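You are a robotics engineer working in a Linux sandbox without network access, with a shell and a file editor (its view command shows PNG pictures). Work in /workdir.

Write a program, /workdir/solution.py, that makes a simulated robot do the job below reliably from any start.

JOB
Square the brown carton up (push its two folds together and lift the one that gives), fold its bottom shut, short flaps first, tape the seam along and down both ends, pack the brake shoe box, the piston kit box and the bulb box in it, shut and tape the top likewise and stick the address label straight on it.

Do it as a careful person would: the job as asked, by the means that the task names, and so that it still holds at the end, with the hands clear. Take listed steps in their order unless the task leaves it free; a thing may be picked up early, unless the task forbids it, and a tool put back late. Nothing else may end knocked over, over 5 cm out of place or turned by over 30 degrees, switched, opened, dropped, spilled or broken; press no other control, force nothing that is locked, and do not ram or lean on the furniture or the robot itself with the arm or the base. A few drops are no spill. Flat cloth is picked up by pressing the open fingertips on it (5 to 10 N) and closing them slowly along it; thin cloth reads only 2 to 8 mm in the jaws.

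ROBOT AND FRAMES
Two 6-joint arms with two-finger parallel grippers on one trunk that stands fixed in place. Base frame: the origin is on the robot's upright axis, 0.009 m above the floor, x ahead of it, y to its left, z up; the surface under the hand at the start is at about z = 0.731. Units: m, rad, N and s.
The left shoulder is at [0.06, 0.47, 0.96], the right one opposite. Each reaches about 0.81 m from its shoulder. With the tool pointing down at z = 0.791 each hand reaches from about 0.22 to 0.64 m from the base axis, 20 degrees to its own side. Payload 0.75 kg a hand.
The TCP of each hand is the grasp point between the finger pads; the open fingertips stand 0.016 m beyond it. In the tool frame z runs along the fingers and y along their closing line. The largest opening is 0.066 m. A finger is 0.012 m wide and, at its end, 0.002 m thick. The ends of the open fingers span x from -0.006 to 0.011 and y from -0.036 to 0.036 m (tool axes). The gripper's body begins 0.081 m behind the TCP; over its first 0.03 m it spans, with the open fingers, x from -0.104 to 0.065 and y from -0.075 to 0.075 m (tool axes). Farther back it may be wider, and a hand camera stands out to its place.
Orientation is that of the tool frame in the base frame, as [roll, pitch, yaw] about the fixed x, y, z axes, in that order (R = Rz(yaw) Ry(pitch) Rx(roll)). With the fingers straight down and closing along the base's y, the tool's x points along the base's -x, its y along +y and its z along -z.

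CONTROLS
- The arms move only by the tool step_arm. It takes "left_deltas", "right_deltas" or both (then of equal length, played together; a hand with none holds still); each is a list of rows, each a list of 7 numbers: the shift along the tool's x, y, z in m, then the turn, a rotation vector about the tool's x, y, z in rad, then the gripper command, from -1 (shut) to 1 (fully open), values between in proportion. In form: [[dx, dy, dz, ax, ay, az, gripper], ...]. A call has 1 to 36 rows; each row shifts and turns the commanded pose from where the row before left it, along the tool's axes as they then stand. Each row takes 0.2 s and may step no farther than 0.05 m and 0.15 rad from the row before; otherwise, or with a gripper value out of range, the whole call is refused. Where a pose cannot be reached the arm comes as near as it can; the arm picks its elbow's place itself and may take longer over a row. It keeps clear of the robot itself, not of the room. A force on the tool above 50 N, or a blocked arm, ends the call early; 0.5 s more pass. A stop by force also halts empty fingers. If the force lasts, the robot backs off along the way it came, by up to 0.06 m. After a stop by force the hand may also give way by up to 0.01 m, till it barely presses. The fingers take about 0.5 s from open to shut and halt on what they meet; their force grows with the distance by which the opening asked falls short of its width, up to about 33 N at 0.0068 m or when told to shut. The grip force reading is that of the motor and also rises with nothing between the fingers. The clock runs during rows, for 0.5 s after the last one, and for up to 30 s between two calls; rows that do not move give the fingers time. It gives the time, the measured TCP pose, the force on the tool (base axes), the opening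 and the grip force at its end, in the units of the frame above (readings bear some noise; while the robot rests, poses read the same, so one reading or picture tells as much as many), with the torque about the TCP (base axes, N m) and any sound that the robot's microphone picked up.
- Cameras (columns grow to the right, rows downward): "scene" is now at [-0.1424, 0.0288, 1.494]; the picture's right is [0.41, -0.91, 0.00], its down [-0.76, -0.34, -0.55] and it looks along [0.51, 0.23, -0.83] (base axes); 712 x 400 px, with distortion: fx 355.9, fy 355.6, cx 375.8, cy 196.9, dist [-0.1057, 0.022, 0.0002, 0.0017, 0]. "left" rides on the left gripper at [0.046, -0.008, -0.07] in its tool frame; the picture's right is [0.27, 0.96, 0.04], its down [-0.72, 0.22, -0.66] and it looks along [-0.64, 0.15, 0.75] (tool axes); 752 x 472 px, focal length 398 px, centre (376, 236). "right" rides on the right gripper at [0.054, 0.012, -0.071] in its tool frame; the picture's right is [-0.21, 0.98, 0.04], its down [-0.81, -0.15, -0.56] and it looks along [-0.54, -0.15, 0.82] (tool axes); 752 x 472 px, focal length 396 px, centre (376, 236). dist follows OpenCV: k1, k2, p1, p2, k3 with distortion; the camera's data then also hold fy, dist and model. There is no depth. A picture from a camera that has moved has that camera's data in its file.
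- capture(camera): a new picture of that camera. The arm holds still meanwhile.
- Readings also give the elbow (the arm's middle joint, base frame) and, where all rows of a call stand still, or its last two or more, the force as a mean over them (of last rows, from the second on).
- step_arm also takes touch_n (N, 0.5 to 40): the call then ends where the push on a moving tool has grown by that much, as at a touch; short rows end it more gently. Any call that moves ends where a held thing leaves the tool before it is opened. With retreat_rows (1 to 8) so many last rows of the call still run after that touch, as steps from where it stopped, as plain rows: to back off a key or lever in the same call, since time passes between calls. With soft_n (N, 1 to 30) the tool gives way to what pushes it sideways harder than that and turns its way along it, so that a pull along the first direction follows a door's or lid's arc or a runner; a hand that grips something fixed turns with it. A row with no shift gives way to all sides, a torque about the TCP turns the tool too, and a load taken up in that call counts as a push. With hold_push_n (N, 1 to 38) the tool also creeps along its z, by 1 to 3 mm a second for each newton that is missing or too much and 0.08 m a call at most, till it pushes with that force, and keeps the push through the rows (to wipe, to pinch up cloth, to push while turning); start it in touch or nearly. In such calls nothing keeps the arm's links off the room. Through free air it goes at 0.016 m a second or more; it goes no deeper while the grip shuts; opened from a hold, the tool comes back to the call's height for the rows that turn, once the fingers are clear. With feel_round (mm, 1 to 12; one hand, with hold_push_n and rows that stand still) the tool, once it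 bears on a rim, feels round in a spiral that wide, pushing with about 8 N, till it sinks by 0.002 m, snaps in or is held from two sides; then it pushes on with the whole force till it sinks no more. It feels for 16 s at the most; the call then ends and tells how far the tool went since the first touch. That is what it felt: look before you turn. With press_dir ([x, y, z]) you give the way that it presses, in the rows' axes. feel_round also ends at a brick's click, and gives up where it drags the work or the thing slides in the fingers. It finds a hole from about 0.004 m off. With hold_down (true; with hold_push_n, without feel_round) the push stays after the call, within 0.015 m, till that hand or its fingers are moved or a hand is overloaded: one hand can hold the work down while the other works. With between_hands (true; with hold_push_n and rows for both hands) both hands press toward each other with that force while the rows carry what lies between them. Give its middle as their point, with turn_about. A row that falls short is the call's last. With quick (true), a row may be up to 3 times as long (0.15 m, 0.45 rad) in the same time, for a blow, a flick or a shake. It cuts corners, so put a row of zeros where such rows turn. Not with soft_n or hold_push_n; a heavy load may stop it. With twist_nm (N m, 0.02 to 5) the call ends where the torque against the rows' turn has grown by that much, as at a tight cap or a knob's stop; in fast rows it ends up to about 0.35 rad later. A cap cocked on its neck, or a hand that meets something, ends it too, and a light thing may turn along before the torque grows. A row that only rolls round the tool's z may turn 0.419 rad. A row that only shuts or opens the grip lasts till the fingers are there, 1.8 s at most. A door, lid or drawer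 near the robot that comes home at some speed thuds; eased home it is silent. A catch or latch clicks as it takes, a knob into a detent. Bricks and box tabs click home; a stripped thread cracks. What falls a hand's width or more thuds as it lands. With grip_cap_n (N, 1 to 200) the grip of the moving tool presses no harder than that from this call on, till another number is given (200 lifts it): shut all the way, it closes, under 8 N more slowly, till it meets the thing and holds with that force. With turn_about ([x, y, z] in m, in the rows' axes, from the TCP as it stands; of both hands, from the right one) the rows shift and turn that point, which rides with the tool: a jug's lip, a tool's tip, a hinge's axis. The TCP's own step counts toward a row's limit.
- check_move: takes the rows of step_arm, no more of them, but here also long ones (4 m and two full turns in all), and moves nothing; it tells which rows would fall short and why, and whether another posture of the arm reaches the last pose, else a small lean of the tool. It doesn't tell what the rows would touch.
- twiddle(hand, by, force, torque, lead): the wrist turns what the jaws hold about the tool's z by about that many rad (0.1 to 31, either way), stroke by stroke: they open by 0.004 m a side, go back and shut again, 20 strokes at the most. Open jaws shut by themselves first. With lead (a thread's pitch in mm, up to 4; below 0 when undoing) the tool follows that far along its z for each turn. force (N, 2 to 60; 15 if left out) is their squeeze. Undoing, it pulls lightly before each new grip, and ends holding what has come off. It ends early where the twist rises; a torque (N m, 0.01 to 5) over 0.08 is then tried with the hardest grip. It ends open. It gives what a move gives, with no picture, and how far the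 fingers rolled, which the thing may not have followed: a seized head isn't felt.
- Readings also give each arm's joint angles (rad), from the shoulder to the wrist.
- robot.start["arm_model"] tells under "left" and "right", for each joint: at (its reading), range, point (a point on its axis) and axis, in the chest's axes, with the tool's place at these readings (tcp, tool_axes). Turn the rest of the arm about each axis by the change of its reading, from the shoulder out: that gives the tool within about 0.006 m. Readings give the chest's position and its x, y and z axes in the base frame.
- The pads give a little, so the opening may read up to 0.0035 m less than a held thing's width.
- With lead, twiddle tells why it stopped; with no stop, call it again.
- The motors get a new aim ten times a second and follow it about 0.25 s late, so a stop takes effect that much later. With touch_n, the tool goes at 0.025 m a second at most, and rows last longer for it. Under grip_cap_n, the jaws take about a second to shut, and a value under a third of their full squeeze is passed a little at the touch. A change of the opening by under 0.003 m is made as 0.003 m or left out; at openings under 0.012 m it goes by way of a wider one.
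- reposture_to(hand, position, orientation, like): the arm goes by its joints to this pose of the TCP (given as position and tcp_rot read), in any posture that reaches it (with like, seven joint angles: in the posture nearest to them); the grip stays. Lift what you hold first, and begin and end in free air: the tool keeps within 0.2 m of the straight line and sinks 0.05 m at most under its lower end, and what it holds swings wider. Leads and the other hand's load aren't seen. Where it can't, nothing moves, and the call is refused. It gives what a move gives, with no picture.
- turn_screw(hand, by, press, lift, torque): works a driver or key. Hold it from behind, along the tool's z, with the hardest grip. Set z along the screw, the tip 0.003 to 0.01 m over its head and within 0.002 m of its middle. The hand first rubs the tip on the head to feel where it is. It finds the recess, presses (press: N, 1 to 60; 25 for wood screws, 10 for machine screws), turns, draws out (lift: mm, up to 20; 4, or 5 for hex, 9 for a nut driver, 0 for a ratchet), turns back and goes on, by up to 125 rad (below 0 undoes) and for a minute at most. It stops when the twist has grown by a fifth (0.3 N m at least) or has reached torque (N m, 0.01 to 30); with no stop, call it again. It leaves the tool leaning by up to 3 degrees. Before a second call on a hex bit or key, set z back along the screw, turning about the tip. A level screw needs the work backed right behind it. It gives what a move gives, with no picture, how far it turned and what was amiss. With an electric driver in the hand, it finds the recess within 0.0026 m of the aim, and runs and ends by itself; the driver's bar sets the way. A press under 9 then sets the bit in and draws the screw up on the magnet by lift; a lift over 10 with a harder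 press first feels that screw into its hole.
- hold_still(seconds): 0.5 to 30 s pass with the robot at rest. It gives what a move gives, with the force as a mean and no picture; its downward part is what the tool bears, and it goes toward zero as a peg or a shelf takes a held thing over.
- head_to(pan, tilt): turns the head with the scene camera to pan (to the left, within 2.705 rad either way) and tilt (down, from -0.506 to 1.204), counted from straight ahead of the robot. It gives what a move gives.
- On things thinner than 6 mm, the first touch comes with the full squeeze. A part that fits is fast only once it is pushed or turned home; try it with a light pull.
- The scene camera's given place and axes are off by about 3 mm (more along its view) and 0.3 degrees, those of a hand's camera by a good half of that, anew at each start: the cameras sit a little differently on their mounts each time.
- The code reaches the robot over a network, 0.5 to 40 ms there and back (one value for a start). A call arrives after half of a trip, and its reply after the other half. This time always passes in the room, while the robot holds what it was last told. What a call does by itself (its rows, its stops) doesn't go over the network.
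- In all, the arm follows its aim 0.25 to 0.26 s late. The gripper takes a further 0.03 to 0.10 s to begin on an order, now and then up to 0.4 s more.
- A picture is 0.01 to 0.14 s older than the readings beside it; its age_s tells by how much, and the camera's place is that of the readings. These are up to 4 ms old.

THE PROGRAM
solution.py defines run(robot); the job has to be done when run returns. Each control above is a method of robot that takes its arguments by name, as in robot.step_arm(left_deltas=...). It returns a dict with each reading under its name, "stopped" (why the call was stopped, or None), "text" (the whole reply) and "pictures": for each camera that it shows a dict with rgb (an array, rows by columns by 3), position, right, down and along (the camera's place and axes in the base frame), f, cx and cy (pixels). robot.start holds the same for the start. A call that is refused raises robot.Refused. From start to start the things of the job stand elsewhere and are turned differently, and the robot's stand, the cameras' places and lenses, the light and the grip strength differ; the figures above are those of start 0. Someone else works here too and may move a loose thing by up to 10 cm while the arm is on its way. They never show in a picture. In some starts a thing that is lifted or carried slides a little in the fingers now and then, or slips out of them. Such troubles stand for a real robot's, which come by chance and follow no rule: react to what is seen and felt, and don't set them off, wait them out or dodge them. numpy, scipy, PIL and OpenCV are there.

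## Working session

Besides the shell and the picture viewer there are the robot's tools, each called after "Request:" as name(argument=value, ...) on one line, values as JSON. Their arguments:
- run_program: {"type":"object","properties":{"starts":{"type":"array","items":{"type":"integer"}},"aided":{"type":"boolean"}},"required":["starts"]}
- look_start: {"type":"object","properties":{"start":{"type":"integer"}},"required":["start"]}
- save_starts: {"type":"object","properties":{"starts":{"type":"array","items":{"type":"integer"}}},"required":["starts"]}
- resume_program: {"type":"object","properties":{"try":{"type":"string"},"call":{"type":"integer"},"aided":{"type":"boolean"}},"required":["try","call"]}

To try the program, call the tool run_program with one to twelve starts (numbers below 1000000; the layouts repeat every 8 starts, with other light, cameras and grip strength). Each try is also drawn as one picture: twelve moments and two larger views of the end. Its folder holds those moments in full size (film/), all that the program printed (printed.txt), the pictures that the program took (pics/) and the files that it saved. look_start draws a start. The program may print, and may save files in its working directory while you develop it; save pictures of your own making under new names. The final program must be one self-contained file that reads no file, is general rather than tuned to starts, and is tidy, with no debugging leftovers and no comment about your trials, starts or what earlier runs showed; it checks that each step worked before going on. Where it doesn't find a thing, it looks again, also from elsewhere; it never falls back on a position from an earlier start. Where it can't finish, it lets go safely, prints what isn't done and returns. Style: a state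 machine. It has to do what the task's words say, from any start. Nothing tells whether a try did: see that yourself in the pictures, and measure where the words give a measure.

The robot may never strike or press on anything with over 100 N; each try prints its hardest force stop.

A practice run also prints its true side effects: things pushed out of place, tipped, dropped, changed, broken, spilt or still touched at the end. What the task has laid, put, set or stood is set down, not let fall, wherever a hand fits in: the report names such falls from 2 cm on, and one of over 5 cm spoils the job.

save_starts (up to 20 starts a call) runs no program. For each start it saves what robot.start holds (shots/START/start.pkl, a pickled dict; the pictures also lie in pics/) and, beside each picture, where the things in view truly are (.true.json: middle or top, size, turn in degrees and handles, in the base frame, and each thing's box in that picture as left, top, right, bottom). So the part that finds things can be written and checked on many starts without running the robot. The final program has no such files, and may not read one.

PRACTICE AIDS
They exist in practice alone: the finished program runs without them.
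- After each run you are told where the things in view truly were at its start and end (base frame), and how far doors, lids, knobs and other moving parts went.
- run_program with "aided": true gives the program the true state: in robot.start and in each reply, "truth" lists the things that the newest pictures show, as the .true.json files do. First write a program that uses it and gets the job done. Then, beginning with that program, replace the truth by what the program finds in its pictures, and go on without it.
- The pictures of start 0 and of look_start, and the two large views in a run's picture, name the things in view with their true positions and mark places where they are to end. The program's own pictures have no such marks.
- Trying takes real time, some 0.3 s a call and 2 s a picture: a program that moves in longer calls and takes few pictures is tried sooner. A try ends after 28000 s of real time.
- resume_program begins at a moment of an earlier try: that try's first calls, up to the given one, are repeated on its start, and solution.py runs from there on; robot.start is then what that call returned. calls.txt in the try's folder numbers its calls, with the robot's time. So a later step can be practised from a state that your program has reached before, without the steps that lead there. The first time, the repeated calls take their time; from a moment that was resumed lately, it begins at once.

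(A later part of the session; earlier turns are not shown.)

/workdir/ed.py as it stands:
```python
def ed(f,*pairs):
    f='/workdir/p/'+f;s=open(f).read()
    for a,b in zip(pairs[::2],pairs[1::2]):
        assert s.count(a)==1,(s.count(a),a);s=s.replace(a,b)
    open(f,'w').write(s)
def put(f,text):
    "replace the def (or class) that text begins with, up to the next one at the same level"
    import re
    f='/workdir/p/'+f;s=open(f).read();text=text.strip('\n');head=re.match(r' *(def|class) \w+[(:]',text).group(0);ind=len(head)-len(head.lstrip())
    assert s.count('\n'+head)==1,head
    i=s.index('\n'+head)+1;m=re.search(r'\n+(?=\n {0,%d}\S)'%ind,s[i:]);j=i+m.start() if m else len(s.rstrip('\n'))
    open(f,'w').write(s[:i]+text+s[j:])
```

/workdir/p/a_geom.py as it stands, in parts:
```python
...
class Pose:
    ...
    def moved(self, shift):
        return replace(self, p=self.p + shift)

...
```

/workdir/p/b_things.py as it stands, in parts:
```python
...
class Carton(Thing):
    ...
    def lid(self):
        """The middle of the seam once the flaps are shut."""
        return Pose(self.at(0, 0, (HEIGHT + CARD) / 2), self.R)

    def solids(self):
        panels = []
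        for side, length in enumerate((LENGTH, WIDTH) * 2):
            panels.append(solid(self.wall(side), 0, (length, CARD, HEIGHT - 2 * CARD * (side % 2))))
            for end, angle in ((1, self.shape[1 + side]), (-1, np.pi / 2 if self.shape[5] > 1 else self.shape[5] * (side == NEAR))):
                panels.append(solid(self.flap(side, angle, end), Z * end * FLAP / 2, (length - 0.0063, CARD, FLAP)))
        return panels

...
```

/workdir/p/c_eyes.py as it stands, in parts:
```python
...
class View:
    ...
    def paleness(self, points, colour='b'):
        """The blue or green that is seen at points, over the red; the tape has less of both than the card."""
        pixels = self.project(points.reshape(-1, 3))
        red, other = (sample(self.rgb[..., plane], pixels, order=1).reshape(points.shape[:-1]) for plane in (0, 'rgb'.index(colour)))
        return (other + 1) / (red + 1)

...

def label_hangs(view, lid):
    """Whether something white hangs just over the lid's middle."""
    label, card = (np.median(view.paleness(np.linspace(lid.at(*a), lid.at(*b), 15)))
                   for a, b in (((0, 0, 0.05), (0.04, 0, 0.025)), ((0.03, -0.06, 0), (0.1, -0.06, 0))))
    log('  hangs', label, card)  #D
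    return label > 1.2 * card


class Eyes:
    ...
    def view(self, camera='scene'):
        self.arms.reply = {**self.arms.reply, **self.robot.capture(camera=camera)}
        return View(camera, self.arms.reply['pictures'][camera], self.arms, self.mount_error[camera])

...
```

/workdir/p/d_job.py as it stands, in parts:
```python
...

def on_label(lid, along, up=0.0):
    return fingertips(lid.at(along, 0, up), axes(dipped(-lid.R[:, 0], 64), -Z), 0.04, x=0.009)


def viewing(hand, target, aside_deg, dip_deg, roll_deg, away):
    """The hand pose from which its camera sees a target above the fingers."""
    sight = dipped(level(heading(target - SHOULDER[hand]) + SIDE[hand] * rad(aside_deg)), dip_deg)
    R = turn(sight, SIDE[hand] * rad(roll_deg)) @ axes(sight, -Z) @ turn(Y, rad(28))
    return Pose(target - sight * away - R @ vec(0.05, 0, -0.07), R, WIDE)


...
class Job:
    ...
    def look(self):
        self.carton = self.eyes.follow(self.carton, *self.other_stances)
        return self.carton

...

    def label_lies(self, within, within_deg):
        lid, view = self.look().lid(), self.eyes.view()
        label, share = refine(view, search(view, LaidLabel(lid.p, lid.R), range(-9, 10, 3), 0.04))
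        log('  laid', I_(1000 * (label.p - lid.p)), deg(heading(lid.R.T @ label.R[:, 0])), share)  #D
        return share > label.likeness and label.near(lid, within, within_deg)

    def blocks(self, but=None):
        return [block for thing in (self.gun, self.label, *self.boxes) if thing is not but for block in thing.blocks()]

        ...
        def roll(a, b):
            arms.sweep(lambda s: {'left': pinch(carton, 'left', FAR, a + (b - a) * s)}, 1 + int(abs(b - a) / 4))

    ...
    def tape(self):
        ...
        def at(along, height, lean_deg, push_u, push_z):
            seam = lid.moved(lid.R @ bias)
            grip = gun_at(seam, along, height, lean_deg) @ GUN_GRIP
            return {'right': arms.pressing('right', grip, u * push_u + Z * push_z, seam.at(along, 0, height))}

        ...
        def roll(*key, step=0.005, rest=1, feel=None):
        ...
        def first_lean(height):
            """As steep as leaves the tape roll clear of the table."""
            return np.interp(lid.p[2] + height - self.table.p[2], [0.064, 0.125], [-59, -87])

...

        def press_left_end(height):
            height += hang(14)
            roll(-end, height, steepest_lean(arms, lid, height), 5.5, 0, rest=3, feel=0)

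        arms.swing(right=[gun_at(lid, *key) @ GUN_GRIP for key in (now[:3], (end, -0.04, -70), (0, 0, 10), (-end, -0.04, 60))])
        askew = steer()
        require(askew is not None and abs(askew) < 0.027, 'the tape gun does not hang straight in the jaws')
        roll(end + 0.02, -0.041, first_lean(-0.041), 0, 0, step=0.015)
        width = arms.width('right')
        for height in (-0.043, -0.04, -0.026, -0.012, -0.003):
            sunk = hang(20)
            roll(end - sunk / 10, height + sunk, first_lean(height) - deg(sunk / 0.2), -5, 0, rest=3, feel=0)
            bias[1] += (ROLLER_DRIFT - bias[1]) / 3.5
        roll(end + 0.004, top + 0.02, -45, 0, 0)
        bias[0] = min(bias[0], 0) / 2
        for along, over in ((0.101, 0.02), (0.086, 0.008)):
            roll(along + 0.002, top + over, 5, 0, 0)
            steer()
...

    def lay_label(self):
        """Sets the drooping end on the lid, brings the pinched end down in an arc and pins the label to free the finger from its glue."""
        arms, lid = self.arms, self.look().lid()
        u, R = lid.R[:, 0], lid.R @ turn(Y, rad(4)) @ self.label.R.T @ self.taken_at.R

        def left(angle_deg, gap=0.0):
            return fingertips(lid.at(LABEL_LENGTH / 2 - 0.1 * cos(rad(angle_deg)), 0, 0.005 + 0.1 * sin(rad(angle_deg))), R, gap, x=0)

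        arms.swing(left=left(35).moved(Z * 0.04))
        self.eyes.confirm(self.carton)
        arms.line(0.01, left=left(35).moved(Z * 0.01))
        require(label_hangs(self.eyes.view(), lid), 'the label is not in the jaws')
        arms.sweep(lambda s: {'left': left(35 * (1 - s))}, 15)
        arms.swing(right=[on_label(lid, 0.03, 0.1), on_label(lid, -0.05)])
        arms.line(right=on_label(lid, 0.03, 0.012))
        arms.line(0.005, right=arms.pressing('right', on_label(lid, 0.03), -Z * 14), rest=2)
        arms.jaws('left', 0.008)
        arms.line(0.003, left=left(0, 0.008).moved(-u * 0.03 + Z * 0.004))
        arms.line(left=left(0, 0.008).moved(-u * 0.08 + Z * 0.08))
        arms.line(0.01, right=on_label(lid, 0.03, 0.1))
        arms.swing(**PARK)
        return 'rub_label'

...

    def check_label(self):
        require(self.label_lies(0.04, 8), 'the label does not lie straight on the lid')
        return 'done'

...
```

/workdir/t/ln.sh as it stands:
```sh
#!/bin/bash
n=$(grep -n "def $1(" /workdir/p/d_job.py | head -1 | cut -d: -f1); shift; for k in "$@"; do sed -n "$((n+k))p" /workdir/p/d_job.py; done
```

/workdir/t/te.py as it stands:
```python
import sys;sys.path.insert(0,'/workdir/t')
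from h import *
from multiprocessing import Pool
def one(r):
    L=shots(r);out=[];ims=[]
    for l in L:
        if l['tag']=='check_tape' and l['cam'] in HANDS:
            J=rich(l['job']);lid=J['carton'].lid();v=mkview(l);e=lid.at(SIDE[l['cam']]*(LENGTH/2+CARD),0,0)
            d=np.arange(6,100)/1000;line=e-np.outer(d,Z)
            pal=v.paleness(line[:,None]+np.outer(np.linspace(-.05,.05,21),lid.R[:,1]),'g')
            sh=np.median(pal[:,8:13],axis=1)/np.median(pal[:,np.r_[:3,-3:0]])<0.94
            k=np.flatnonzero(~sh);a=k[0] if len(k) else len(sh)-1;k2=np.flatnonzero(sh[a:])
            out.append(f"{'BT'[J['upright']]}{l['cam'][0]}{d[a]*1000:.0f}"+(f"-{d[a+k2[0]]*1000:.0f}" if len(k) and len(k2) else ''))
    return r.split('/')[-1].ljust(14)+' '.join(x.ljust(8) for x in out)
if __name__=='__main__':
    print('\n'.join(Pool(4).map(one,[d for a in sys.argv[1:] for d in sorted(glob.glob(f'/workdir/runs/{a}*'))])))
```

```bash
cd /workdir && for r in 164_start83 164_start87 166_start97 166_start98 149_start67 166_start88 166_start89 166_start90 166_start91 166_start92 166_start93 166_start94; do grep "^  roll 14" runs/$r/log.txt | awk -v r=$r '{printf "%s %s %s %s %s %s %s  %s\n", substr(r,10),$2,$3,$4,$5,$6,$7,$11}'; done; for r in 166_start99 149_start51 166_start88 ; do grep "^  roll 14" runs/$r/log.txt | awk -v r=$r '{printf "%s ", substr(r,10); for(i=20;i<=NF;i++) printf "%s ",$i; print ""}'; done
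```

```text
83 146,-41>0,6,-1 126,-43>-6,3,-3r 126,-40>-6,5,-2 126,-26>-6,7,-4r 126,-12>-6,7,-3r 126,-3>-6,7,-3  88,20>-3,10,0
83 146,-41>-1,6,-1 126,-43>-4,5,0r 126,-40>-5,7,0 126,-26>-7,7,-5 126,-12>-6,7,-6 126,-3>-6,8,-4r  88,20>-3,10,-1
87 146,-41>-2,9,-2 126,-43>-6,5,-4r 126,-40>-6,6,-3 126,-26>-6,8,-4r 126,-12>-6,8,-4r 126,-3>-9,7,4  88,20>-5,6,-4r
87 146,-41>0,8,0 126,-43>-6,7,-1 126,-40>-7,7,-4r 126,-26>-8,8,-8 126,-12>-9,9,-8r 126,-3>-8,10,-7  88,20>-6,10,-8
97 146,-41>-1,6,-3 126,-43>-2,5,-2r 126,-40>-1,7,-4 126,-26>-1,8,-3 126,-12>-2,8,-4r 126,-3>-9,7,2  88,20>-3,9,-2
97 146,-41>-2,8,-2 126,-43>-2,9,-1r 126,-40>-3,8,-2 126,-26>-4,8,-9 126,-12>-5,9,-6r 126,-3>-5,9,-7  88,20>-3,9,-7
98 146,-41>-1,2,-3 126,-43>-7,1,-4 126,-40>-7,4,-3r 126,-26>-7,6,-4r 126,-12>-7,8,-4r 126,-3>-7,8,-5  88,20>-2,5,-5
98 146,-41>1,8,-1 126,-43>-7,6,-1r 126,-40>-7,6,-3 126,-26>-9,7,-6 126,-12>-8,7,-6 126,-3>-8,8,-5r  88,20>-4,9,-7
67 146,-41>-1,7,-2 126,-43>-6,7,-3 126,-40>-6,8,-2r 126,-26>-7,8,-3 126,-12>-6,8,-3r 126,-3>-12,6,3  88,20>-6,11,-2
67 146,-41>1,7,-2 126,-43>-4,6,-1r 126,-40>-5,7,-2 126,-26>-6,8,-7r 126,-12>-5,8,-7 126,-3>-4,8,-7r  88,20>-1,9,-2
88 146,-41>1,8,-1 126,-43>-4,7,-3 126,-40>-4,8,-6r 126,-26>-4,8,-5r 126,-12>-4,9,-5r 126,-3>-4,9,-5  88,20>-1,10,-2
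88 146,-41>0,8,-1 126,-43>-7,7,-1 126,-40>-8,9,-1r 126,-26>-9,7,-6r 126,-12>-9,9,-8 126,-3>-8,9,-6r  88,20>-2,9,-6
89 146,-41>0,2,-3 126,-43>-1,1,-3r 126,-40>-1,2,-5 126,-26>-1,4,-5r 126,-12>-1,6,-5 126,-3>-1,7,-6r  88,20>1,6,0
89 146,-41>0,6,-3 126,-43>4,7,-2r 126,-40>3,6,-5 126,-26>2,6,-8 126,-10>2,7,-9r 126,3>3,7,-7r  88,20>1,9,7
90 146,-41>-1,7,-4 126,-43>-4,5,-3r 126,-40>-3,7,-3 126,-26>-4,8,-3r 126,-12>-4,8,-3r 126,-3>-3,8,-3  88,20>0,9,-1
90 146,-41>3,9,-2 126,-43>-4,8,-2 126,-40>-6,8,-1r 126,-26>-7,7,-5 126,-4>-6,8,-5r 126,5>-5,7,-6r  88,20>-3,8,-1
91 146,-41>0,9,-1 126,-43>-2,8,-2r 126,-40>-2,9,-2 126,-26>-3,8,-3r 126,-12>-3,8,-3r 126,-3>-2,8,-4  88,20>0,10,-1
91 146,-41>0,9,-1 126,-43>-3,8,-2r 126,-40>-4,8,-3 126,-26>-4,7,-5r 126,-12>-4,8,-7 126,-3>-3,8,-5r  88,20>0,11,0
92 146,-41>-2,9,-2 126,-43>-2,8,-3r 126,-40>-2,7,-4 126,-26>-4,7,-6r 126,-12>-4,7,-4 126,-3>-4,7,-4r  88,20>-2,10,-1
92 146,-41>-1,9,-2 126,-43>-6,7,0 126,-40>-7,7,0r 126,-26>-7,9,-6r 126,-12>-6,9,-9 126,-3>-5,8,-8r  88,20>0,11,-3
93 146,-41>0,7,-2 126,-43>-1,5,-3 126,-40>-1,6,-5 126,-26>-2,8,-6r 126,-12>-2,8,-6r 126,-3>-2,8,-6r  88,20>0,10,1
93 146,-41>1,7,-2 126,-43>-4,7,-3 126,-40>-4,7,-4r 126,-26>-4,6,-8sr 126,-12>-2,7,-8r 126,-3>-2,7,-7  88,20>1,11,-3
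94 146,-41>0,2,-2 126,-43>4,2,-3 126,-40>4,3,-5 126,-26>4,5,-6r 126,-12>4,6,-5 126,-3>4,7,-5r  88,20>1,10,6
94 146,-41>0,4,2 126,-43>2,2,-2rsr 126,-40>2,2,-5 126,-26>2,5,-7sr 126,-12>4,6,-7r 126,-3>4,7,-6r  88,20>0,1,9
99 -144,12>2,12,-3 -144,0>2,17,0 -126,-2>6,17,1r -126,-4>6,16,2 -126,-17>6,14,0r -126,-37>7,11,1r -126,-50>8,11,2 -126,-50>11,13,5 
99 -144,12>2,15,-4 -144,0>3,18,0 -126,-2>9,19,-1 -126,3>13,21,0!r -126,5>15,21,1! -126,-12>18,18,2! -126,-25>20,18,2! -126,-25>23,16,0! 
51 -144,12>3,14,-4 -144,-5>5,18,-2 -126,-9>6,19,1r -126,-11>7,18,2r -126,-23>8,16,0 -126,-29>8,16,0r -126,-42>9,14,0 -126,-42>14,14,1 
51 -144,12>1,15,-5 -144,-5>5,18,-2 -126,-9>8,18,1 -126,-8>10,17,-4r -126,-9>15,19,0! -126,-12>16,18,2! -126,-25>18,18,0! -126,-25>23,17,-1! 
88 -144,12>6,11,-6 -144,-7>6,15,-1 -126,-9>7,15,-1r -126,-11>7,14,0 -126,-24>7,12,-1r -126,-37>7,10,-1r -126,-50>8,10,-1 -126,-50>6,11,1s 
88 -144,12>6,10,-8 -144,-7>8,13,-3 -126,-9>12,14,-7r -126,-11>11,14,-4 -126,-24>12,13,0r -126,-37>13,11,-1r -126,-50>12,10,-2sr -126,-50>9,12,-2s 
```

```bash
cd /workdir && cat > /tmp/e.py <<'E'
from ed import *
ed('b_things.py','''    def solids(self):
        panels = []
''','''    def label_field(self):
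        """Where the label goes: on a long flap, as the leaflet shows it, with a margin to the edge."""
        return self.lid().moved(self.R[:, 1] * 0.028)

    def solids(self):
        panels = []
''')
ed('c_eyes.py','''def label_hangs(view, lid):
    """Whether something white hangs just over the lid's middle."""
    label, card = (np.median(view.paleness(np.linspace(lid.at(*a), lid.at(*b), 15)))
                   for a, b in (((0, 0, 0.05), (0.04, 0, 0.025)), ((0.03, -0.06, 0), (0.1, -0.06, 0))))''','''def label_hangs(view, field):
    """Whether something white hangs just over the label's field."""
    label, card = (np.median(view.paleness(np.linspace(field.at(*a), field.at(*b), 15)))
                   for a, b in (((0, 0, 0.05), (0.04, 0, 0.025)), ((0.03, -0.085, 0), (0.1, -0.085, 0))))''')
import re
s=open('p/d_job.py').read()
a,b=s.index('    def lay_label'),s.index('    def check_label')
part=s[a:b].replace('self.look().lid()','self.look().label_field()').replace('end on the lid','end on the LID')
part=re.sub(r'\blid\b','field',part).replace('LID','lid')
s=s[:a]+part+s[b:]
a,b=s.index('    def label_lies'),s.index('    def blocks(self, but')
s=s[:a]+re.sub(r'\blid\b','field',s[a:b].replace('.lid()','.label_field()'))+s[b:]
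a,b=s.index('def on_label'),s.index('def viewing')
s=s[:a]+re.sub(r'\blid\b','field',s[a:b])+s[b:]
open('p/d_job.py','w').write(s)
ed('d_job.py','[0.064, 0.125], [-59, -87]','[0.058, 0.125], [-57, -87]',
 'roll(end + 0.02, -0.041, first_lean(-0.041), 0, 0, step=0.015)','roll(end + 0.02, -0.045, first_lean(-0.045), 0, 0, step=0.015)',
 '(-0.043, -0.04, -0.026, -0.012, -0.003)','(-0.047, -0.044, -0.026, -0.012, -0.003)')
E
python3 - < /tmp/e.py; sed -n '/def lay_label/,$p' p/d_job.py | grep -n "field" | cut -c1-150 | head -5; for r in 166_start98 166_start97 166_start99 166_start94 164_start83; do grep "^==.* tape " runs/$r/log.txt | tail -1; done
```

```text
3:        arms, field = self.arms, self.look().label_field()
4:        u, R = field.R[:, 0], field.R @ turn(Y, rad(4)) @ self.label.R.T @ self.taken_at.R
7:            return fingertips(field.at(LABEL_LENGTH / 2 - 0.1 * cos(rad(angle_deg)), 0, 0.005 + 0.1 * sin(rad(angle_deg))), R, gap, x=0)
12:        require(label_hangs(self.eyes.view(), field), 'the label is not in the jaws')
14:        arms.swing(right=[on_label(field, 0.03, 0.1), on_label(field, -0.05)])
== 36 tape call 481 t=970
== 40 tape call 521 t=1080
== 34 tape call 472 t=969
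== 36 tape call 478 t=990
== 34 tape call 472 t=956
```

```bash
cd /workdir && ./mk2 -q -t 12 && awk 'length>140 && !/#D$/' p/[a-d]*.py
```

```text
built 2029 lines
```

Request:
run_program(starts=[80,97,98,99,84,85,94,87], aided=true)

```text
start 80: the program ran to its end; ended at 1431 s after 702 calls; force stops 0; side effects: none; picture: runs/167_start80/film.png
truly, at the start (base frame, m): brown carton middle [0.451, -0.077, 0.733], turned -102.0 degrees; brake shoe box middle [0.369, 0.165, 0.751], turned -101.0 degrees; brown carton inside top [0.407, -0.068, 0.81], turned -102.0 degrees; piston kit box middle [0.481, 0.194, 0.752], turned -119.0 degrees; bulb box middle [0.538, 0.12, 0.749], turned -104.0 degrees; address label middle [0.648, 0.126, 0.806], turned -102.0 degrees; brown carton front bottom flap middle [0.364, -0.059, 0.733], turned to 0.0 degrees (shut 90.0, open 0.0); brown carton left wall middle [0.459, -0.043, 0.74], turned to 2.0 degrees (shut 90.0, open 0.0); brown carton left bottom flap middle [0.375, -0.025, 0.74], turned to 0.0 degrees (shut 90.0, open 0.0); brown carton back wall middle [0.42, -0.224, 0.742], turned to 178.0 degrees (shut 90.0, open 0.0); brown carton back bottom flap middle [0.333, -0.205, 0.742], turned to 0.0 degrees (shut 90.0, open 0.0); brown carton front top flap middle [0.538, -0.096, 0.733], turned to 0.0 degrees (shut 90.0, open 0.0); brown carton left top flap middle [0.542, -0.061, 0.74], turned to 0.0 degrees (shut 90.0, open 0.0); brown carton back top flap middle [0.506, -0.243, 0.742], turned to 0.0 degrees (shut 90.0, open 0.0); label feeder middle [0.674, 0.12, 0.769], turned -102.0 degrees; carton leaflet middle [0.722, -0.213, 0.864], turned -102.0 degrees
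truly, at the end (base frame, m): address label middle [0.444, -0.098, 0.836], turned -148.0 degrees; brown carton back top flap middle [0.39, -0.135, 0.834], turned to 90.2 degrees (shut 90.0, open 0.0); brown carton right top flap middle [0.462, -0.176, 0.83], turned to 90.0 degrees (shut 90.0, open 0.0); brown carton back wall middle [0.358, -0.155, 0.784], turned to 90.7 degrees (shut 90.0, open 0.0); red tape gun middle [0.403, -0.452, 0.76], turned -71.0 degrees; brown carton right wall middle [0.482, -0.208, 0.784], turned to 89.3 degrees (shut 90.0, open 0.0); brown carton front top flap middle [0.455, -0.092, 0.834], turned to 90.3 degrees (shut 90.0, open 0.0); brown carton left top flap middle [0.384, -0.051, 0.83], turned to 90.0 degrees (shut 90.0, open 0.0)
truly, parts that move: brown carton front bottom flap turns from 90 (shut) to 0 (open) degrees: 0 at the start, 0 to 90.3 on the way, 90 at the end; brown carton left wall turns from 90 (shut) to 0 (open) degrees: 2 at the start, 2 to 135 on the way, 89.3 at the end; brown carton left bottom flap turns from 90 (shut) to 0 (open) degrees: 0 at the start, 0 to 128.2 on the way, 89.8 at the end; brown carton back wall turns from 90 (shut) to 0 (open) degrees: 178 at the start, 45 to 178 on the way, 90.7 at the end; brown carton back bottom flap turns from 90 (shut) to 0 (open) degrees: 0 at the start, 0 to 90.3 on the way, 90 at the end; brown carton front top flap turns from 90 (shut) to 0 (open) degrees: 0 at the start, -1.3 to 90.3 on the way, 90.3 at the end; brown carton left top flap turns from 90 (shut) to 0 (open) degrees: 0 at the start, 0 to 121.4 on the way, 90 at the end; brown carton back top flap turns from 90 (shut) to 0 (open) degrees: 0 at the start, -2.2 to 90.3 on the way, 90.2 at the end
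check_tape: the tape does not run along the whole seam and down both ends

start 97: the program ran to its end; ended at 1225 s after 590 calls; force stops 0; side effects: none; picture: runs/167_start97/film.png
truly, at the start (base frame, m): brown carton middle [0.342, 0.053, 0.75], turned -64.0 degrees; brake shoe box middle [0.297, 0.317, 0.769], turned -70.0 degrees; brown carton inside top [0.302, 0.033, 0.827], turned -64.0 degrees; piston kit box middle [0.38, 0.297, 0.77], turned -79.0 degrees; bulb box middle [0.448, 0.305, 0.767], turned -91.0 degrees; address label middle [0.546, 0.308, 0.824], turned -106.0 degrees; brown carton left bottom flap middle [0.25, 0.047, 0.757], turned to 0.0 degrees (shut 90.0, open 0.0); brown carton front bottom flap middle [0.262, 0.014, 0.75], turned to 0.0 degrees (shut 90.0, open 0.0); brown carton left wall middle [0.326, 0.084, 0.757], turned to 2.0 degrees (shut 90.0, open 0.0); brown carton back bottom flap middle [0.328, -0.121, 0.759], turned to 0.0 degrees (shut 90.0, open 0.0); brown carton left top flap middle [0.403, 0.122, 0.757], turned to 0.0 degrees (shut 90.0, open 0.0); brown carton back wall middle [0.408, -0.082, 0.759], turned to 178.0 degrees (shut 90.0, open 0.0); brown carton front top flap middle [0.422, 0.092, 0.75], turned to 0.0 degrees (shut 90.0, open 0.0); brown carton back top flap middle [0.488, -0.042, 0.759], turned to 0.0 degrees (shut 90.0, open 0.0); label feeder middle [0.571, 0.301, 0.786], turned -106.0 degrees; carton leaflet middle [0.689, -0.02, 0.881], turned -89.0 degrees
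truly, at the end (base frame, m): address label middle [0.446, -0.082, 0.853], turned -147.0 degrees; brown carton right top flap middle [0.461, -0.159, 0.848], turned to 90.0 degrees (shut 90.0, open 0.0); brown carton back top flap middle [0.39, -0.12, 0.851], turned to 90.2 degrees (shut 90.0, open 0.0); red tape gun middle [0.472, -0.354, 0.777], turned 40.0 degrees; brown carton back wall middle [0.358, -0.141, 0.801], turned to 91.4 degrees (shut 90.0, open 0.0); brown carton right wall middle [0.483, -0.191, 0.801], turned to 88.6 degrees (shut 90.0, open 0.0); brown carton front top flap middle [0.453, -0.075, 0.851], turned to 90.3 degrees (shut 90.0, open 0.0); brown carton left top flap middle [0.382, -0.035, 0.848], turned to 90.0 degrees (shut 90.0, open 0.0); label feeder middle [0.571, 0.301, 0.786], turned -106.0 degrees
truly, parts that move: brown carton left bottom flap turns from 90 (shut) to 0 (open) degrees: 0 at the start, 0 to 128.2 on the way, 89.8 at the end; brown carton front bottom flap turns from 90 (shut) to 0 (open) degrees: 0 at the start, -0.6 to 90.3 on the way, 90 at the end; brown carton left wall turns from 90 (shut) to 0 (open) degrees: 2 at the start, 2 to 133.6 on the way, 88.6 at the end; brown carton back bottom flap turns from 90 (shut) to 0 (open) degrees: 0 at the start, -1 to 90.3 on the way, 90 at the end; brown carton left top flap turns from 90 (shut) to 0 (open) degrees: 0 at the start, 0 to 121.1 on the way, 90 at the end; brown carton back wall turns from 90 (shut) to 0 (open) degrees: 178 at the start, 46.4 to 178 on the way, 91.4 at the end; brown carton front top flap turns from 90 (shut) to 0 (open) degrees: 0 at the start, -0.9 to 90.3 on the way, 90.3 at the end; brown carton back top flap turns from 90 (shut)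 to 0 (open) degrees: 0 at the start, -1.3 to 90.3 on the way, 90.2 at the end

start 98: the program ran to its end; ended at 1199 s after 596 calls; force stops 0; side effects: none; picture: runs/167_start98/film.png
truly, at the start (base frame, m): brown carton middle [0.442, -0.044, 0.735], turned -92.0 degrees; brake shoe box middle [0.481, 0.22, 0.755], turned -77.0 degrees; brown carton inside top [0.398, -0.042, 0.812], turned -92.0 degrees; piston kit box middle [0.571, 0.183, 0.756], turned -102.0 degrees; bulb box middle [0.65, 0.227, 0.753], turned -93.0 degrees; address label middle [0.742, 0.218, 0.809], turned -97.0 degrees; brown carton left bottom flap middle [0.359, -0.005, 0.742], turned to 0.0 degrees (shut 90.0, open 0.0); brown carton front bottom flap middle [0.353, -0.04, 0.735], turned to 0.0 degrees (shut 90.0, open 0.0); brown carton back bottom flap middle [0.347, -0.19, 0.744], turned to 0.0 degrees (shut 90.0, open 0.0); brown carton left wall middle [0.444, -0.009, 0.742], turned to 2.0 degrees (shut 90.0, open 0.0); brown carton back wall middle [0.436, -0.194, 0.744], turned to 178.0 degrees (shut 90.0, open 0.0); brown carton left top flap middle [0.528, -0.013, 0.742], turned to 0.0 degrees (shut 90.0, open 0.0); brown carton front top flap middle [0.531, -0.048, 0.735], turned to 0.0 degrees (shut 90.0, open 0.0); brown carton back top flap middle [0.524, -0.198, 0.744], turned to 0.0 degrees (shut 90.0, open 0.0)
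truly, at the end (base frame, m): address label middle [0.44, -0.107, 0.838], turned -150.0 degrees; brown carton right top flap middle [0.453, -0.185, 0.833], turned to 90.0 degrees (shut 90.0, open 0.0); brown carton back top flap middle [0.385, -0.142, 0.836], turned to 90.2 degrees (shut 90.0, open 0.0); brown carton back wall middle [0.352, -0.162, 0.786], turned to 92.1 degrees (shut 90.0, open 0.0); brown carton right wall middle [0.474, -0.217, 0.786], turned to 87.9 degrees (shut 90.0, open 0.0); brown carton front top flap middle [0.45, -0.099, 0.836], turned to 90.3 degrees (shut 90.0, open 0.0); brown carton left top flap middle [0.382, -0.056, 0.833], turned to 90.0 degrees (shut 90.0, open 0.0); red tape gun middle [0.531, -0.431, 0.762], turned -31.0 degrees
truly, parts that move: brown carton left bottom flap turns from 90 (shut) to 0 (open) degrees: 0 at the start, -0.1 to 129.3 on the way, 89.9 at the end; brown carton front bottom flap turns from 90 (shut) to 0 (open) degrees: 0 at the start, 0 to 90.3 on the way, 90 at the end; brown carton back bottom flap turns from 90 (shut) to 0 (open) degrees: 0 at the start, -0.2 to 90.3 on the way, 90 at the end; brown carton left wall turns from 90 (shut) to 0 (open) degrees: 2 at the start, 2 to 135 on the way, 87.9 at the end; brown carton back wall turns from 90 (shut) to 0 (open) degrees: 178 at the start, 45 to 178 on the way, 92.1 at the end; brown carton left top flap turns from 90 (shut) to 0 (open) degrees: 0 at the start, 0 to 122 on the way, 90 at the end; brown carton front top flap turns from 90 (shut) to 0 (open) degrees: 0 at the start, -1.5 to 90.3 on the way, 90.3 at the end; brown carton back top flap turns from 90 (shut) to 0 (open) degrees: 0 at the start, -2 to 90.3 on the way, 90.2 at the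 end

start 99: the program ran to its end; ended at 1211 s after 589 calls; force stops 0; side effects: none; picture: runs/167_start99/film.png
truly, at the start (base frame, m): brown carton middle [0.428, 0.043, 0.735], turned -87.0 degrees; brake shoe box middle [0.302, 0.265, 0.755], turned -77.0 degrees; brown carton inside top [0.383, 0.041, 0.811], turned -87.0 degrees; piston kit box middle [0.388, 0.317, 0.757], turned -77.0 degrees; bulb box middle [0.465, 0.276, 0.753], turned -92.0 degrees; address label middle [0.573, 0.283, 0.808], turned -82.0 degrees; label feeder middle [0.598, 0.287, 0.77], turned -82.0 degrees; brown carton front bottom flap middle [0.339, 0.038, 0.735], turned to 0.0 degrees (shut 90.0, open 0.0); brown carton left bottom flap middle [0.341, 0.074, 0.741], turned to 0.0 degrees (shut 90.0, open 0.0); brown carton back bottom flap middle [0.348, -0.111, 0.744], turned to 0.0 degrees (shut 90.0, open 0.0); brown carton left wall middle [0.426, 0.078, 0.741], turned to 2.0 degrees (shut 90.0, open 0.0); brown carton back wall middle [0.436, -0.106, 0.744], turned to 178.0 degrees (shut 90.0, open 0.0); brown carton left top flap middle [0.511, 0.083, 0.741], turned to 0.0 degrees (shut 90.0, open 0.0); brown carton front top flap middle [0.516, 0.049, 0.735], turned to 0.0 degrees (shut 90.0, open 0.0); brown carton back top flap middle [0.525, -0.101, 0.744], turned to 0.0 degrees (shut 90.0, open 0.0)
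truly, at the end (base frame, m): address label middle [0.438, -0.095, 0.838], turned -146.0 degrees; brown carton back top flap middle [0.382, -0.133, 0.836], turned to 90.2 degrees (shut 90.0, open 0.0); brown carton right top flap middle [0.454, -0.172, 0.832], turned to 90.0 degrees (shut 90.0, open 0.0); brown carton back wall middle [0.35, -0.154, 0.785], turned to 90.7 degrees (shut 90.0, open 0.0); brown carton right wall middle [0.476, -0.204, 0.785], turned to 89.3 degrees (shut 90.0, open 0.0); brown carton front top flap middle [0.446, -0.088, 0.836], turned to 90.3 degrees (shut 90.0, open 0.0); red tape gun middle [0.512, -0.351, 0.762], turned -6.0 degrees; brown carton left top flap middle [0.374, -0.049, 0.832], turned to 90.0 degrees (shut 90.0, open 0.0)
truly, parts that move: brown carton front bottom flap turns from 90 (shut) to 0 (open) degrees: 0 at the start, 0 to 90.3 on the way, 90 at the end; brown carton left bottom flap turns from 90 (shut) to 0 (open) degrees: 0 at the start, 0 to 129.5 on the way, 89.8 at the end; brown carton back bottom flap turns from 90 (shut) to 0 (open) degrees: 0 at the start, -0.8 to 90.3 on the way, 90 at the end; brown carton left wall turns from 90 (shut) to 0 (open) degrees: 2 at the start, 2 to 135 on the way, 89.3 at the end; brown carton back wall turns from 90 (shut) to 0 (open) degrees: 178 at the start, 45 to 178 on the way, 90.7 at the end; brown carton left top flap turns from 90 (shut) to 0 (open) degrees: 0 at the start, 0 to 121.8 on the way, 90 at the end; brown carton front top flap turns from 90 (shut) to 0 (open) degrees: 0 at the start, -1.6 to 90.3 on the way, 90.3 at the end; brown carton back top flap turns from 90 (shut) to 0 (open) degrees: 0 at the start, -1.8 to 90.3 on the way, 90.2 at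 the end

start 84: the program ran to its end; ended at 1224 s after 613 calls; force stops 0; side effects: none; picture: runs/167_start84/film.png
truly, at the start (base frame, m): brown carton middle [0.413, -0.099, 0.747], turned -83.0 degrees; brake shoe box middle [0.404, 0.141, 0.767], turned -93.0 degrees; brown carton inside top [0.369, -0.105, 0.824], turned -83.0 degrees; piston kit box middle [0.57, 0.072, 0.769], turned 48.0 degrees; bulb box middle [0.506, 0.171, 0.765], turned 95.0 degrees; address label middle [0.685, 0.166, 0.82], turned -104.0 degrees; brown carton front bottom flap middle [0.325, -0.11, 0.747], turned to 0.0 degrees (shut 90.0, open 0.0); brown carton left bottom flap middle [0.324, -0.075, 0.754], turned to 0.0 degrees (shut 90.0, open 0.0); brown carton back bottom flap middle [0.344, -0.259, 0.756], turned to 0.0 degrees (shut 90.0, open 0.0); brown carton left wall middle [0.408, -0.064, 0.754], turned to 2.0 degrees (shut 90.0, open 0.0); brown carton back wall middle [0.432, -0.248, 0.756], turned to 178.0 degrees (shut 90.0, open 0.0); brown carton left top flap middle [0.493, -0.054, 0.754], turned to 0.0 degrees (shut 90.0, open 0.0); brown carton front top flap middle [0.501, -0.088, 0.747], turned to 0.0 degrees (shut 90.0, open 0.0); brown carton back top flap middle [0.52, -0.237, 0.756], turned to 0.0 degrees (shut 90.0, open 0.0); red tape gun middle [0.387, -0.441, 0.774], turned -45.0 degrees; label feeder middle [0.711, 0.159, 0.783], turned -104.0 degrees
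truly, at the end (base frame, m): address label middle [0.447, -0.102, 0.85], turned -148.0 degrees; brown carton back top flap middle [0.39, -0.137, 0.848], turned to 90.2 degrees (shut 90.0, open 0.0); brown carton right top flap middle [0.462, -0.178, 0.844], turned to 90.0 degrees (shut 90.0, open 0.0); red tape gun middle [0.384, -0.44, 0.774], turned -45.0 degrees; brown carton back wall middle [0.358, -0.157, 0.798], turned to 90.4 degrees (shut 90.0, open 0.0); brown carton right wall middle [0.483, -0.21, 0.798], turned to 89.6 degrees (shut 90.0, open 0.0); brown carton front top flap middle [0.455, -0.094, 0.848], turned to 90.3 degrees (shut 90.0, open 0.0); brown carton left top flap middle [0.383, -0.053, 0.844], turned to 90.0 degrees (shut 90.0, open 0.0)
truly, parts that move: brown carton front bottom flap turns from 90 (shut) to 0 (open) degrees: 0 at the start, 0 to 90.3 on the way, 90 at the end; brown carton left bottom flap turns from 90 (shut) to 0 (open) degrees: 0 at the start, 0 to 128.6 on the way, 89.8 at the end; brown carton back bottom flap turns from 90 (shut) to 0 (open) degrees: 0 at the start, -0.8 to 90.3 on the way, 90 at the end; brown carton left wall turns from 90 (shut) to 0 (open) degrees: 2 at the start, 2 to 135 on the way, 89.6 at the end; brown carton back wall turns from 90 (shut) to 0 (open) degrees: 178 at the start, 45 to 178 on the way, 90.4 at the end; brown carton left top flap turns from 90 (shut) to 0 (open) degrees: 0 at the start, 0 to 122.3 on the way, 90 at the end; brown carton front top flap turns from 90 (shut) to 0 (open) degrees: 0 at the start, -0.3 to 90.3 on the way, 90.3 at the end; brown carton back top flap turns from 90 (shut) to 0 (open) degrees: 0 at the start, -2.8 to 90.3 on the way, 90.2 at the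 end
pick_box: the bulb box has moved

start 85: the program ran to its end; ended at 1270 s after 624 calls; force stops 0; side effects: none; picture: runs/167_start85/film.png
truly, at the start (base frame, m): brown carton middle [0.446, -0.056, 0.748], turned -101.0 degrees; brake shoe box middle [0.664, 0.099, 0.766], turned 97.0 degrees; brown carton inside top [0.402, -0.047, 0.825], turned -101.0 degrees; piston kit box middle [0.432, 0.139, 0.768], turned 97.0 degrees; bulb box middle [0.569, 0.195, 0.764], turned -89.0 degrees; address label middle [0.741, 0.217, 0.822], turned -128.0 degrees; brown carton back bottom flap middle [0.329, -0.185, 0.757], turned to 0.0 degrees (shut 90.0, open 0.0); brown carton back wall middle [0.416, -0.203, 0.757], turned to 178.0 degrees (shut 90.0, open 0.0); brown carton front bottom flap middle [0.359, -0.038, 0.748], turned to 0.0 degrees (shut 90.0, open 0.0); brown carton left bottom flap middle [0.369, -0.005, 0.755], turned to 0.0 degrees (shut 90.0, open 0.0); brown carton left wall middle [0.453, -0.022, 0.755], turned to 2.0 degrees (shut 90.0, open 0.0); brown carton back top flap middle [0.503, -0.22, 0.757], turned to 0.0 degrees (shut 90.0, open 0.0); brown carton front top flap middle [0.533, -0.074, 0.748], turned to 0.0 degrees (shut 90.0, open 0.0); brown carton left top flap middle [0.536, -0.038, 0.755], turned to 0.0 degrees (shut 90.0, open 0.0); red tape gun middle [0.481, -0.432, 0.776], turned 28.0 degrees; label feeder middle [0.762, 0.202, 0.784], turned -128.0 degrees
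truly, at the end (base frame, m): address label middle [0.444, -0.091, 0.851], turned -146.0 degrees; brown carton back top flap middle [0.391, -0.129, 0.85], turned to 90.2 degrees (shut 90.0, open 0.0); brown carton right top flap middle [0.463, -0.168, 0.846], turned to 90.0 degrees (shut 90.0, open 0.0); brown carton back wall middle [0.36, -0.15, 0.799], turned to 91.1 degrees (shut 90.0, open 0.0); brown carton right wall middle [0.485, -0.199, 0.799], turned to 88.9 degrees (shut 90.0, open 0.0); red tape gun middle [0.481, -0.44, 0.776], turned 25.0 degrees; brown carton front top flap middle [0.454, -0.084, 0.849], turned to 90.3 degrees (shut 90.0, open 0.0); brown carton left top flap middle [0.383, -0.045, 0.846], turned to 90.0 degrees (shut 90.0, open 0.0)
truly, parts that move: brown carton back bottom flap turns from 90 (shut) to 0 (open) degrees: 0 at the start, -0.1 to 90.3 on the way, 90 at the end; brown carton back wall turns from 90 (shut) to 0 (open) degrees: 178 at the start, 45 to 178 on the way, 91.1 at the end; brown carton front bottom flap turns from 90 (shut) to 0 (open) degrees: 0 at the start, 0 to 90.3 on the way, 90 at the end; brown carton left bottom flap turns from 90 (shut) to 0 (open) degrees: 0 at the start, 0 to 131 on the way, 89.8 at the end; brown carton left wall turns from 90 (shut) to 0 (open) degrees: 2 at the start, 2 to 135 on the way, 88.9 at the end; brown carton back top flap turns from 90 (shut) to 0 (open) degrees: 0 at the start, -2.8 to 90.3 on the way, 90.2 at the end; brown carton front top flap turns from 90 (shut) to 0 (open) degrees: 0 at the start, -0.9 to 90.3 on the way, 90.3 at the end; brown carton left top flap turns from 90 (shut) to 0 (open) degrees: 0 at the start, 0 to 121.8 on the way, 90 at the end
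fetch_box: stopped in row 9 (left hand): the held thing left the tool; the commanded pose is now the measured one

start 94: the program ran to its end; ended at 1227 s after 593 calls; force stops 0; side effects: none; picture: runs/167_start94/film.png
truly, at the start (base frame, m): brown carton middle [0.451, -0.105, 0.737], turned -105.0 degrees; brake shoe box middle [0.476, 0.147, 0.758], turned 62.0 degrees; brown carton inside top [0.408, -0.094, 0.814], turned -105.0 degrees; piston kit box middle [0.391, 0.169, 0.759], turned 65.0 degrees; bulb box middle [0.555, 0.093, 0.756], turned -115.0 degrees; address label middle [0.657, 0.089, 0.81], turned -105.0 degrees; brown carton front bottom flap middle [0.365, -0.082, 0.737], turned to 0.0 degrees (shut 90.0, open 0.0); brown carton left bottom flap middle [0.378, -0.049, 0.744], turned to 0.0 degrees (shut 90.0, open 0.0); brown carton back bottom flap middle [0.327, -0.227, 0.746], turned to 0.0 degrees (shut 90.0, open 0.0); brown carton left wall middle [0.46, -0.071, 0.744], turned to 2.0 degrees (shut 90.0, open 0.0); brown carton back wall middle [0.413, -0.25, 0.746], turned to 178.0 degrees (shut 90.0, open 0.0); brown carton left top flap middle [0.542, -0.092, 0.744], turned to 0.0 degrees (shut 90.0, open 0.0); brown carton front top flap middle [0.537, -0.127, 0.737], turned to 0.0 degrees (shut 90.0, open 0.0); brown carton back top flap middle [0.499, -0.272, 0.746], turned to 0.0 degrees (shut 90.0, open 0.0); label feeder middle [0.682, 0.083, 0.773], turned -105.0 degrees; carton leaflet middle [0.716, -0.252, 0.868], turned -105.0 degrees
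truly, at the end (base frame, m): address label middle [0.44, -0.096, 0.84], turned -146.0 degrees; brown carton back top flap middle [0.387, -0.134, 0.838], turned to 90.2 degrees (shut 90.0, open 0.0); brown carton right top flap middle [0.459, -0.175, 0.834], turned to 90.0 degrees (shut 90.0, open 0.0); brown carton back wall middle [0.355, -0.155, 0.788], turned to 90.4 degrees (shut 90.0, open 0.0); brown carton right wall middle [0.48, -0.207, 0.788], turned to 89.6 degrees (shut 90.0, open 0.0); red tape gun middle [0.407, -0.483, 0.764], turned -29.0 degrees; brown carton front top flap middle [0.451, -0.091, 0.838], turned to 90.3 degrees (shut 90.0, open 0.0); brown carton left top flap middle [0.379, -0.051, 0.834], turned to 90.0 degrees (shut 90.0, open 0.0)
truly, parts that move: brown carton front bottom flap turns from 90 (shut) to 0 (open) degrees: 0 at the start, 0 to 90.3 on the way, 90 at the end; brown carton left bottom flap turns from 90 (shut) to 0 (open) degrees: 0 at the start, 0 to 132.3 on the way, 89.8 at the end; brown carton back bottom flap turns from 90 (shut) to 0 (open) degrees: 0 at the start, 0 to 90.3 on the way, 90 at the end; brown carton left wall turns from 90 (shut) to 0 (open) degrees: 2 at the start, 2 to 135 on the way, 89.6 at the end; brown carton back wall turns from 90 (shut) to 0 (open) degrees: 178 at the start, 45 to 178 on the way, 90.4 at the end; brown carton left top flap turns from 90 (shut) to 0 (open) degrees: 0 at the start, 0 to 121.4 on the way, 90 at the end; brown carton front top flap turns from 90 (shut) to 0 (open) degrees: 0 at the start, -1.1 to 90.3 on the way, 90.3 at the end; brown carton back top flap turns from 90 (shut) to 0 (open) degrees: 0 at the start, -2.6 to 90.3 on the way, 90.2 at the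 end

start 87: the program ran to its end; ended at 1210 s after 600 calls; force stops 0; side effects: none; picture: runs/167_start87/film.png
truly, at the start (base frame, m): brown carton middle [0.45, -0.102, 0.735], turned -104.0 degrees; brake shoe box middle [0.383, 0.111, 0.753], turned -89.0 degrees; brown carton inside top [0.406, -0.091, 0.812], turned -104.0 degrees; piston kit box middle [0.535, 0.115, 0.755], turned 61.0 degrees; bulb box middle [0.459, 0.134, 0.751], turned 67.0 degrees; address label middle [0.654, 0.095, 0.808], turned -104.0 degrees; brown carton back bottom flap middle [0.327, -0.225, 0.744], turned to 0.0 degrees (shut 90.0, open 0.0); brown carton back wall middle [0.413, -0.247, 0.744], turned to 178.0 degrees (shut 90.0, open 0.0); brown carton front bottom flap middle [0.363, -0.08, 0.735], turned to 0.0 degrees (shut 90.0, open 0.0); brown carton left bottom flap middle [0.376, -0.047, 0.742], turned to 0.0 degrees (shut 90.0, open 0.0); brown carton left wall middle [0.458, -0.067, 0.742], turned to 2.0 degrees (shut 90.0, open 0.0); brown carton back top flap middle [0.499, -0.269, 0.744], turned to 0.0 degrees (shut 90.0, open 0.0); brown carton front top flap middle [0.536, -0.123, 0.735], turned to 0.0 degrees (shut 90.0, open 0.0); brown carton left top flap middle [0.54, -0.088, 0.742], turned to 0.0 degrees (shut 90.0, open 0.0); carton leaflet middle [0.716, -0.246, 0.866], turned -104.0 degrees; red tape gun middle [0.411, -0.495, 0.762], turned -112.0 degrees
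truly, at the end (base frame, m): address label middle [0.441, -0.098, 0.838], turned -148.0 degrees; brown carton right top flap middle [0.458, -0.178, 0.832], turned to 90.0 degrees (shut 90.0, open 0.0); brown carton back top flap middle [0.386, -0.136, 0.836], turned to 90.2 degrees (shut 90.0, open 0.0); brown carton back wall middle [0.354, -0.156, 0.786], turned to 90.3 degrees (shut 90.0, open 0.0); brown carton right wall middle [0.478, -0.21, 0.786], turned to 89.7 degrees (shut 90.0, open 0.0); brown carton front top flap middle [0.451, -0.094, 0.836], turned to 90.3 degrees (shut 90.0, open 0.0); red tape gun middle [0.421, -0.512, 0.762], turned -116.0 degrees; brown carton left top flap middle [0.38, -0.053, 0.832], turned to 90.0 degrees (shut 90.0, open 0.0)
truly, parts that move: brown carton back bottom flap turns from 90 (shut) to 0 (open) degrees: 0 at the start, 0 to 90.3 on the way, 90 at the end; brown carton back wall turns from 90 (shut) to 0 (open) degrees: 178 at the start, 45 to 178 on the way, 90.3 at the end; brown carton front bottom flap turns from 90 (shut) to 0 (open) degrees: 0 at the start, 0 to 90.3 on the way, 90 at the end; brown carton left bottom flap turns from 90 (shut) to 0 (open) degrees: 0 at the start, 0 to 127.7 on the way, 89.8 at the end; brown carton left wall turns from 90 (shut) to 0 (open) degrees: 2 at the start, 2 to 135 on the way, 89.7 at the end; brown carton back top flap turns from 90 (shut) to 0 (open) degrees: 0 at the start, -2.4 to 90.3 on the way, 90.2 at the end; brown carton front top flap turns from 90 (shut) to 0 (open) degrees: 0 at the start, -0.2 to 90.3 on the way, 90.3 at the end; brown carton left top flap turns from 90 (shut) to 0 (open) degrees: 0 at the start, 0 to 121 on the way, 90 at the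 end
```

```bash
cd /workdir; cp -r p old/p167; python3 t/te.py 167; grep -h "laid\|hangs" runs/167_*/log.txt | awk '{printf "%s %.2f %.2f| ",$2,$3,$4}'; echo; for r in runs/167_*; do grep "^  roll 14" $r/log.txt | awk -v r=$r '{printf "%s %s %s %s %s %s %s\n", substr(r,15),$2,$3,$4,$5,$6,$7}'; done; grep "^  roll 14" runs/167_start80/log.txt | awk '{for(i=20;i<=NF;i++) printf "%s ",$i; print ""}'
```

```text
167_start80   Bl59     Br58     Tl20-44  Tr99     Tl40-44  Tr99    
167_start84   Bl60     Br61     Tl99     Tr99    
167_start85   Bl57     Br59     Tl99     Tr99    
167_start87   Bl58     Br62     Tl99     Tr99    
167_start94   Bl56     Br40     Tl99     Tr99    
167_start97   Bl61     Br61     Tl99     Tr99    
167_start98   Bl59     Br59     Tl99     Tr99    
167_start99   Bl60     Br60     Tl41-44  Tr99    
1.0580456 0.64 0.00| -4,1,0 0.28 1.00| 1.0749589 0.66 0.00| -1,-1,0 -0.35 1.00| 0.9166936 0.58 0.00| -3,-1,0 -0.11 1.00| 1.0180421 0.64 0.00| -4,2,0 0.32 1.00| 0.88291585 0.59 0.00| -4,1,0 0.26 1.00| 1.0055747 0.67 0.00| -1,0,0 -0.16 1.00| 1.1090088 0.64 0.00| -2,-1,0 -0.29 1.00| 0.9943133 0.56 0.00| -1,0,0 0.35 1.00| 
80 146,-45>-1,1,-2 126,-47>2,2,-3 126,-44>2,3,-5 126,-26>1,5,-6r 126,-12>1,6,-5r 126,-3>-3,6,-3r
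80 146,-45>-1,4,-1 126,-47>-4,3,0 126,-44>-8,4,-3r 126,-18>-10,5,-5!sr 124,13>-8,8,-10! 124,22>-5,9,-10!r
80 146,-45>0,5,-1 126,-47>-5,2,-1 126,-44>-9,6,-1 126,-18>-10,6,-6!rsr 124,13>-9,7,-11!r 124,22>-6,9,-10!
84 146,-45>0,8,-3 126,-47>-5,7,-4 126,-44>-6,8,-5r 126,-26>-6,8,-5r 126,-12>-5,8,-5r 126,-3>-6,8,-6
84 146,-45>-1,11,0 126,-47>-6,7,0 126,-44>-7,8,-1r 126,-26>-8,8,-8r 126,-12>-7,8,-8 126,-3>-7,8,-6r
85 146,-45>-1,4,-4 126,-47>-2,5,-2r 126,-44>-1,5,-3 126,-26>-2,6,-4r 126,-12>-2,7,-4r 126,-3>-2,7,-5
85 146,-45>2,8,-3 126,-47>-2,5,-1r 126,-44>-3,5,-3 126,-26>-5,5,-8r 126,-12>-5,7,-7 126,-3>-4,9,-6r
87 146,-45>0,10,-3 126,-47>-6,5,-4r 126,-44>-6,7,-4 126,-26>-6,9,-2r 126,-12>-6,9,-3r 126,-3>-6,9,-4
87 146,-45>-2,4,-1 126,-47>-3,4,-1 126,-44>-4,3,-4r 126,-26>-5,6,-6r 126,-12>-5,6,-7 126,-3>-5,7,-6r
94 146,-45>1,10,0 126,-47>3,9,-1 126,-44>2,8,-4 126,-26>2,8,-4 126,-12>1,8,-4r 126,-3>1,8,-5r
94 146,-45>-2,4,5 126,-47>1,3,-1r 126,-44>0,5,-3 126,-26>1,6,-7sr 126,-12>2,7,-8r 126,-3>3,8,-9
97 146,-45>1,8,-2 126,-47>-7,5,-5 126,-44>-8,7,-4r 126,-26>-8,8,-3r 126,-12>-7,9,-2r 126,-3>-14,8,3
97 146,-45>0,7,-2 126,-47>-5,6,-1r 126,-44>-7,7,-1r 126,-26>-8,6,-7r 126,-12>-8,8,-6r 126,-3>-8,7,-5
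98 146,-45>0,1,-4 126,-47>-6,0,-4 126,-44>-6,1,-4r 126,-26>-6,5,-4r 126,-12>-7,6,-4r 126,-3>-7,6,-5
98 146,-45>0,5,-3 126,-47>0,5,-2r 126,-44>0,6,-5 126,-26>0,6,-8r 126,-12>0,6,-6 126,-3>0,8,-8r
99 146,-45>0,9,-1 126,-47>2,7,-2 126,-44>1,8,-3r 126,-26>1,7,-4r 126,-12>1,8,-4 126,-3>1,8,-4r
99 146,-45>1,10,-2 126,-47>-5,10,-2rsr 126,-44>-6,9,-1 126,-22>-8,10,-4! 124,13>-3,11,-10!srr 124,22>-1,10,-9!
-144,12>0,13,-5 -144,0>3,19,0 -126,-2>2,20,3r -126,-4>2,20,5 -126,-17>3,18,1r -126,-37>5,15,1r -126,-47>6,15,3 -126,-47>10,16,3 
-144,12>5,14,-6 -144,0>6,16,-3 -126,-2>13,20,-1 -126,4>18,18,-8!r -126,7>18,18,-8! -126,-13>20,19,0! -126,-26>22,18,-1! -126,-26>20,16,-2! 
-144,12>7,14,-7 -144,0>6,18,-4 -126,-2>13,21,-2 -126,2>18,21,-3! -126,4>19,20,-5!r -126,-16>20,19,1! -126,-29>22,18,0! -126,-29>21,17,-3! 
```

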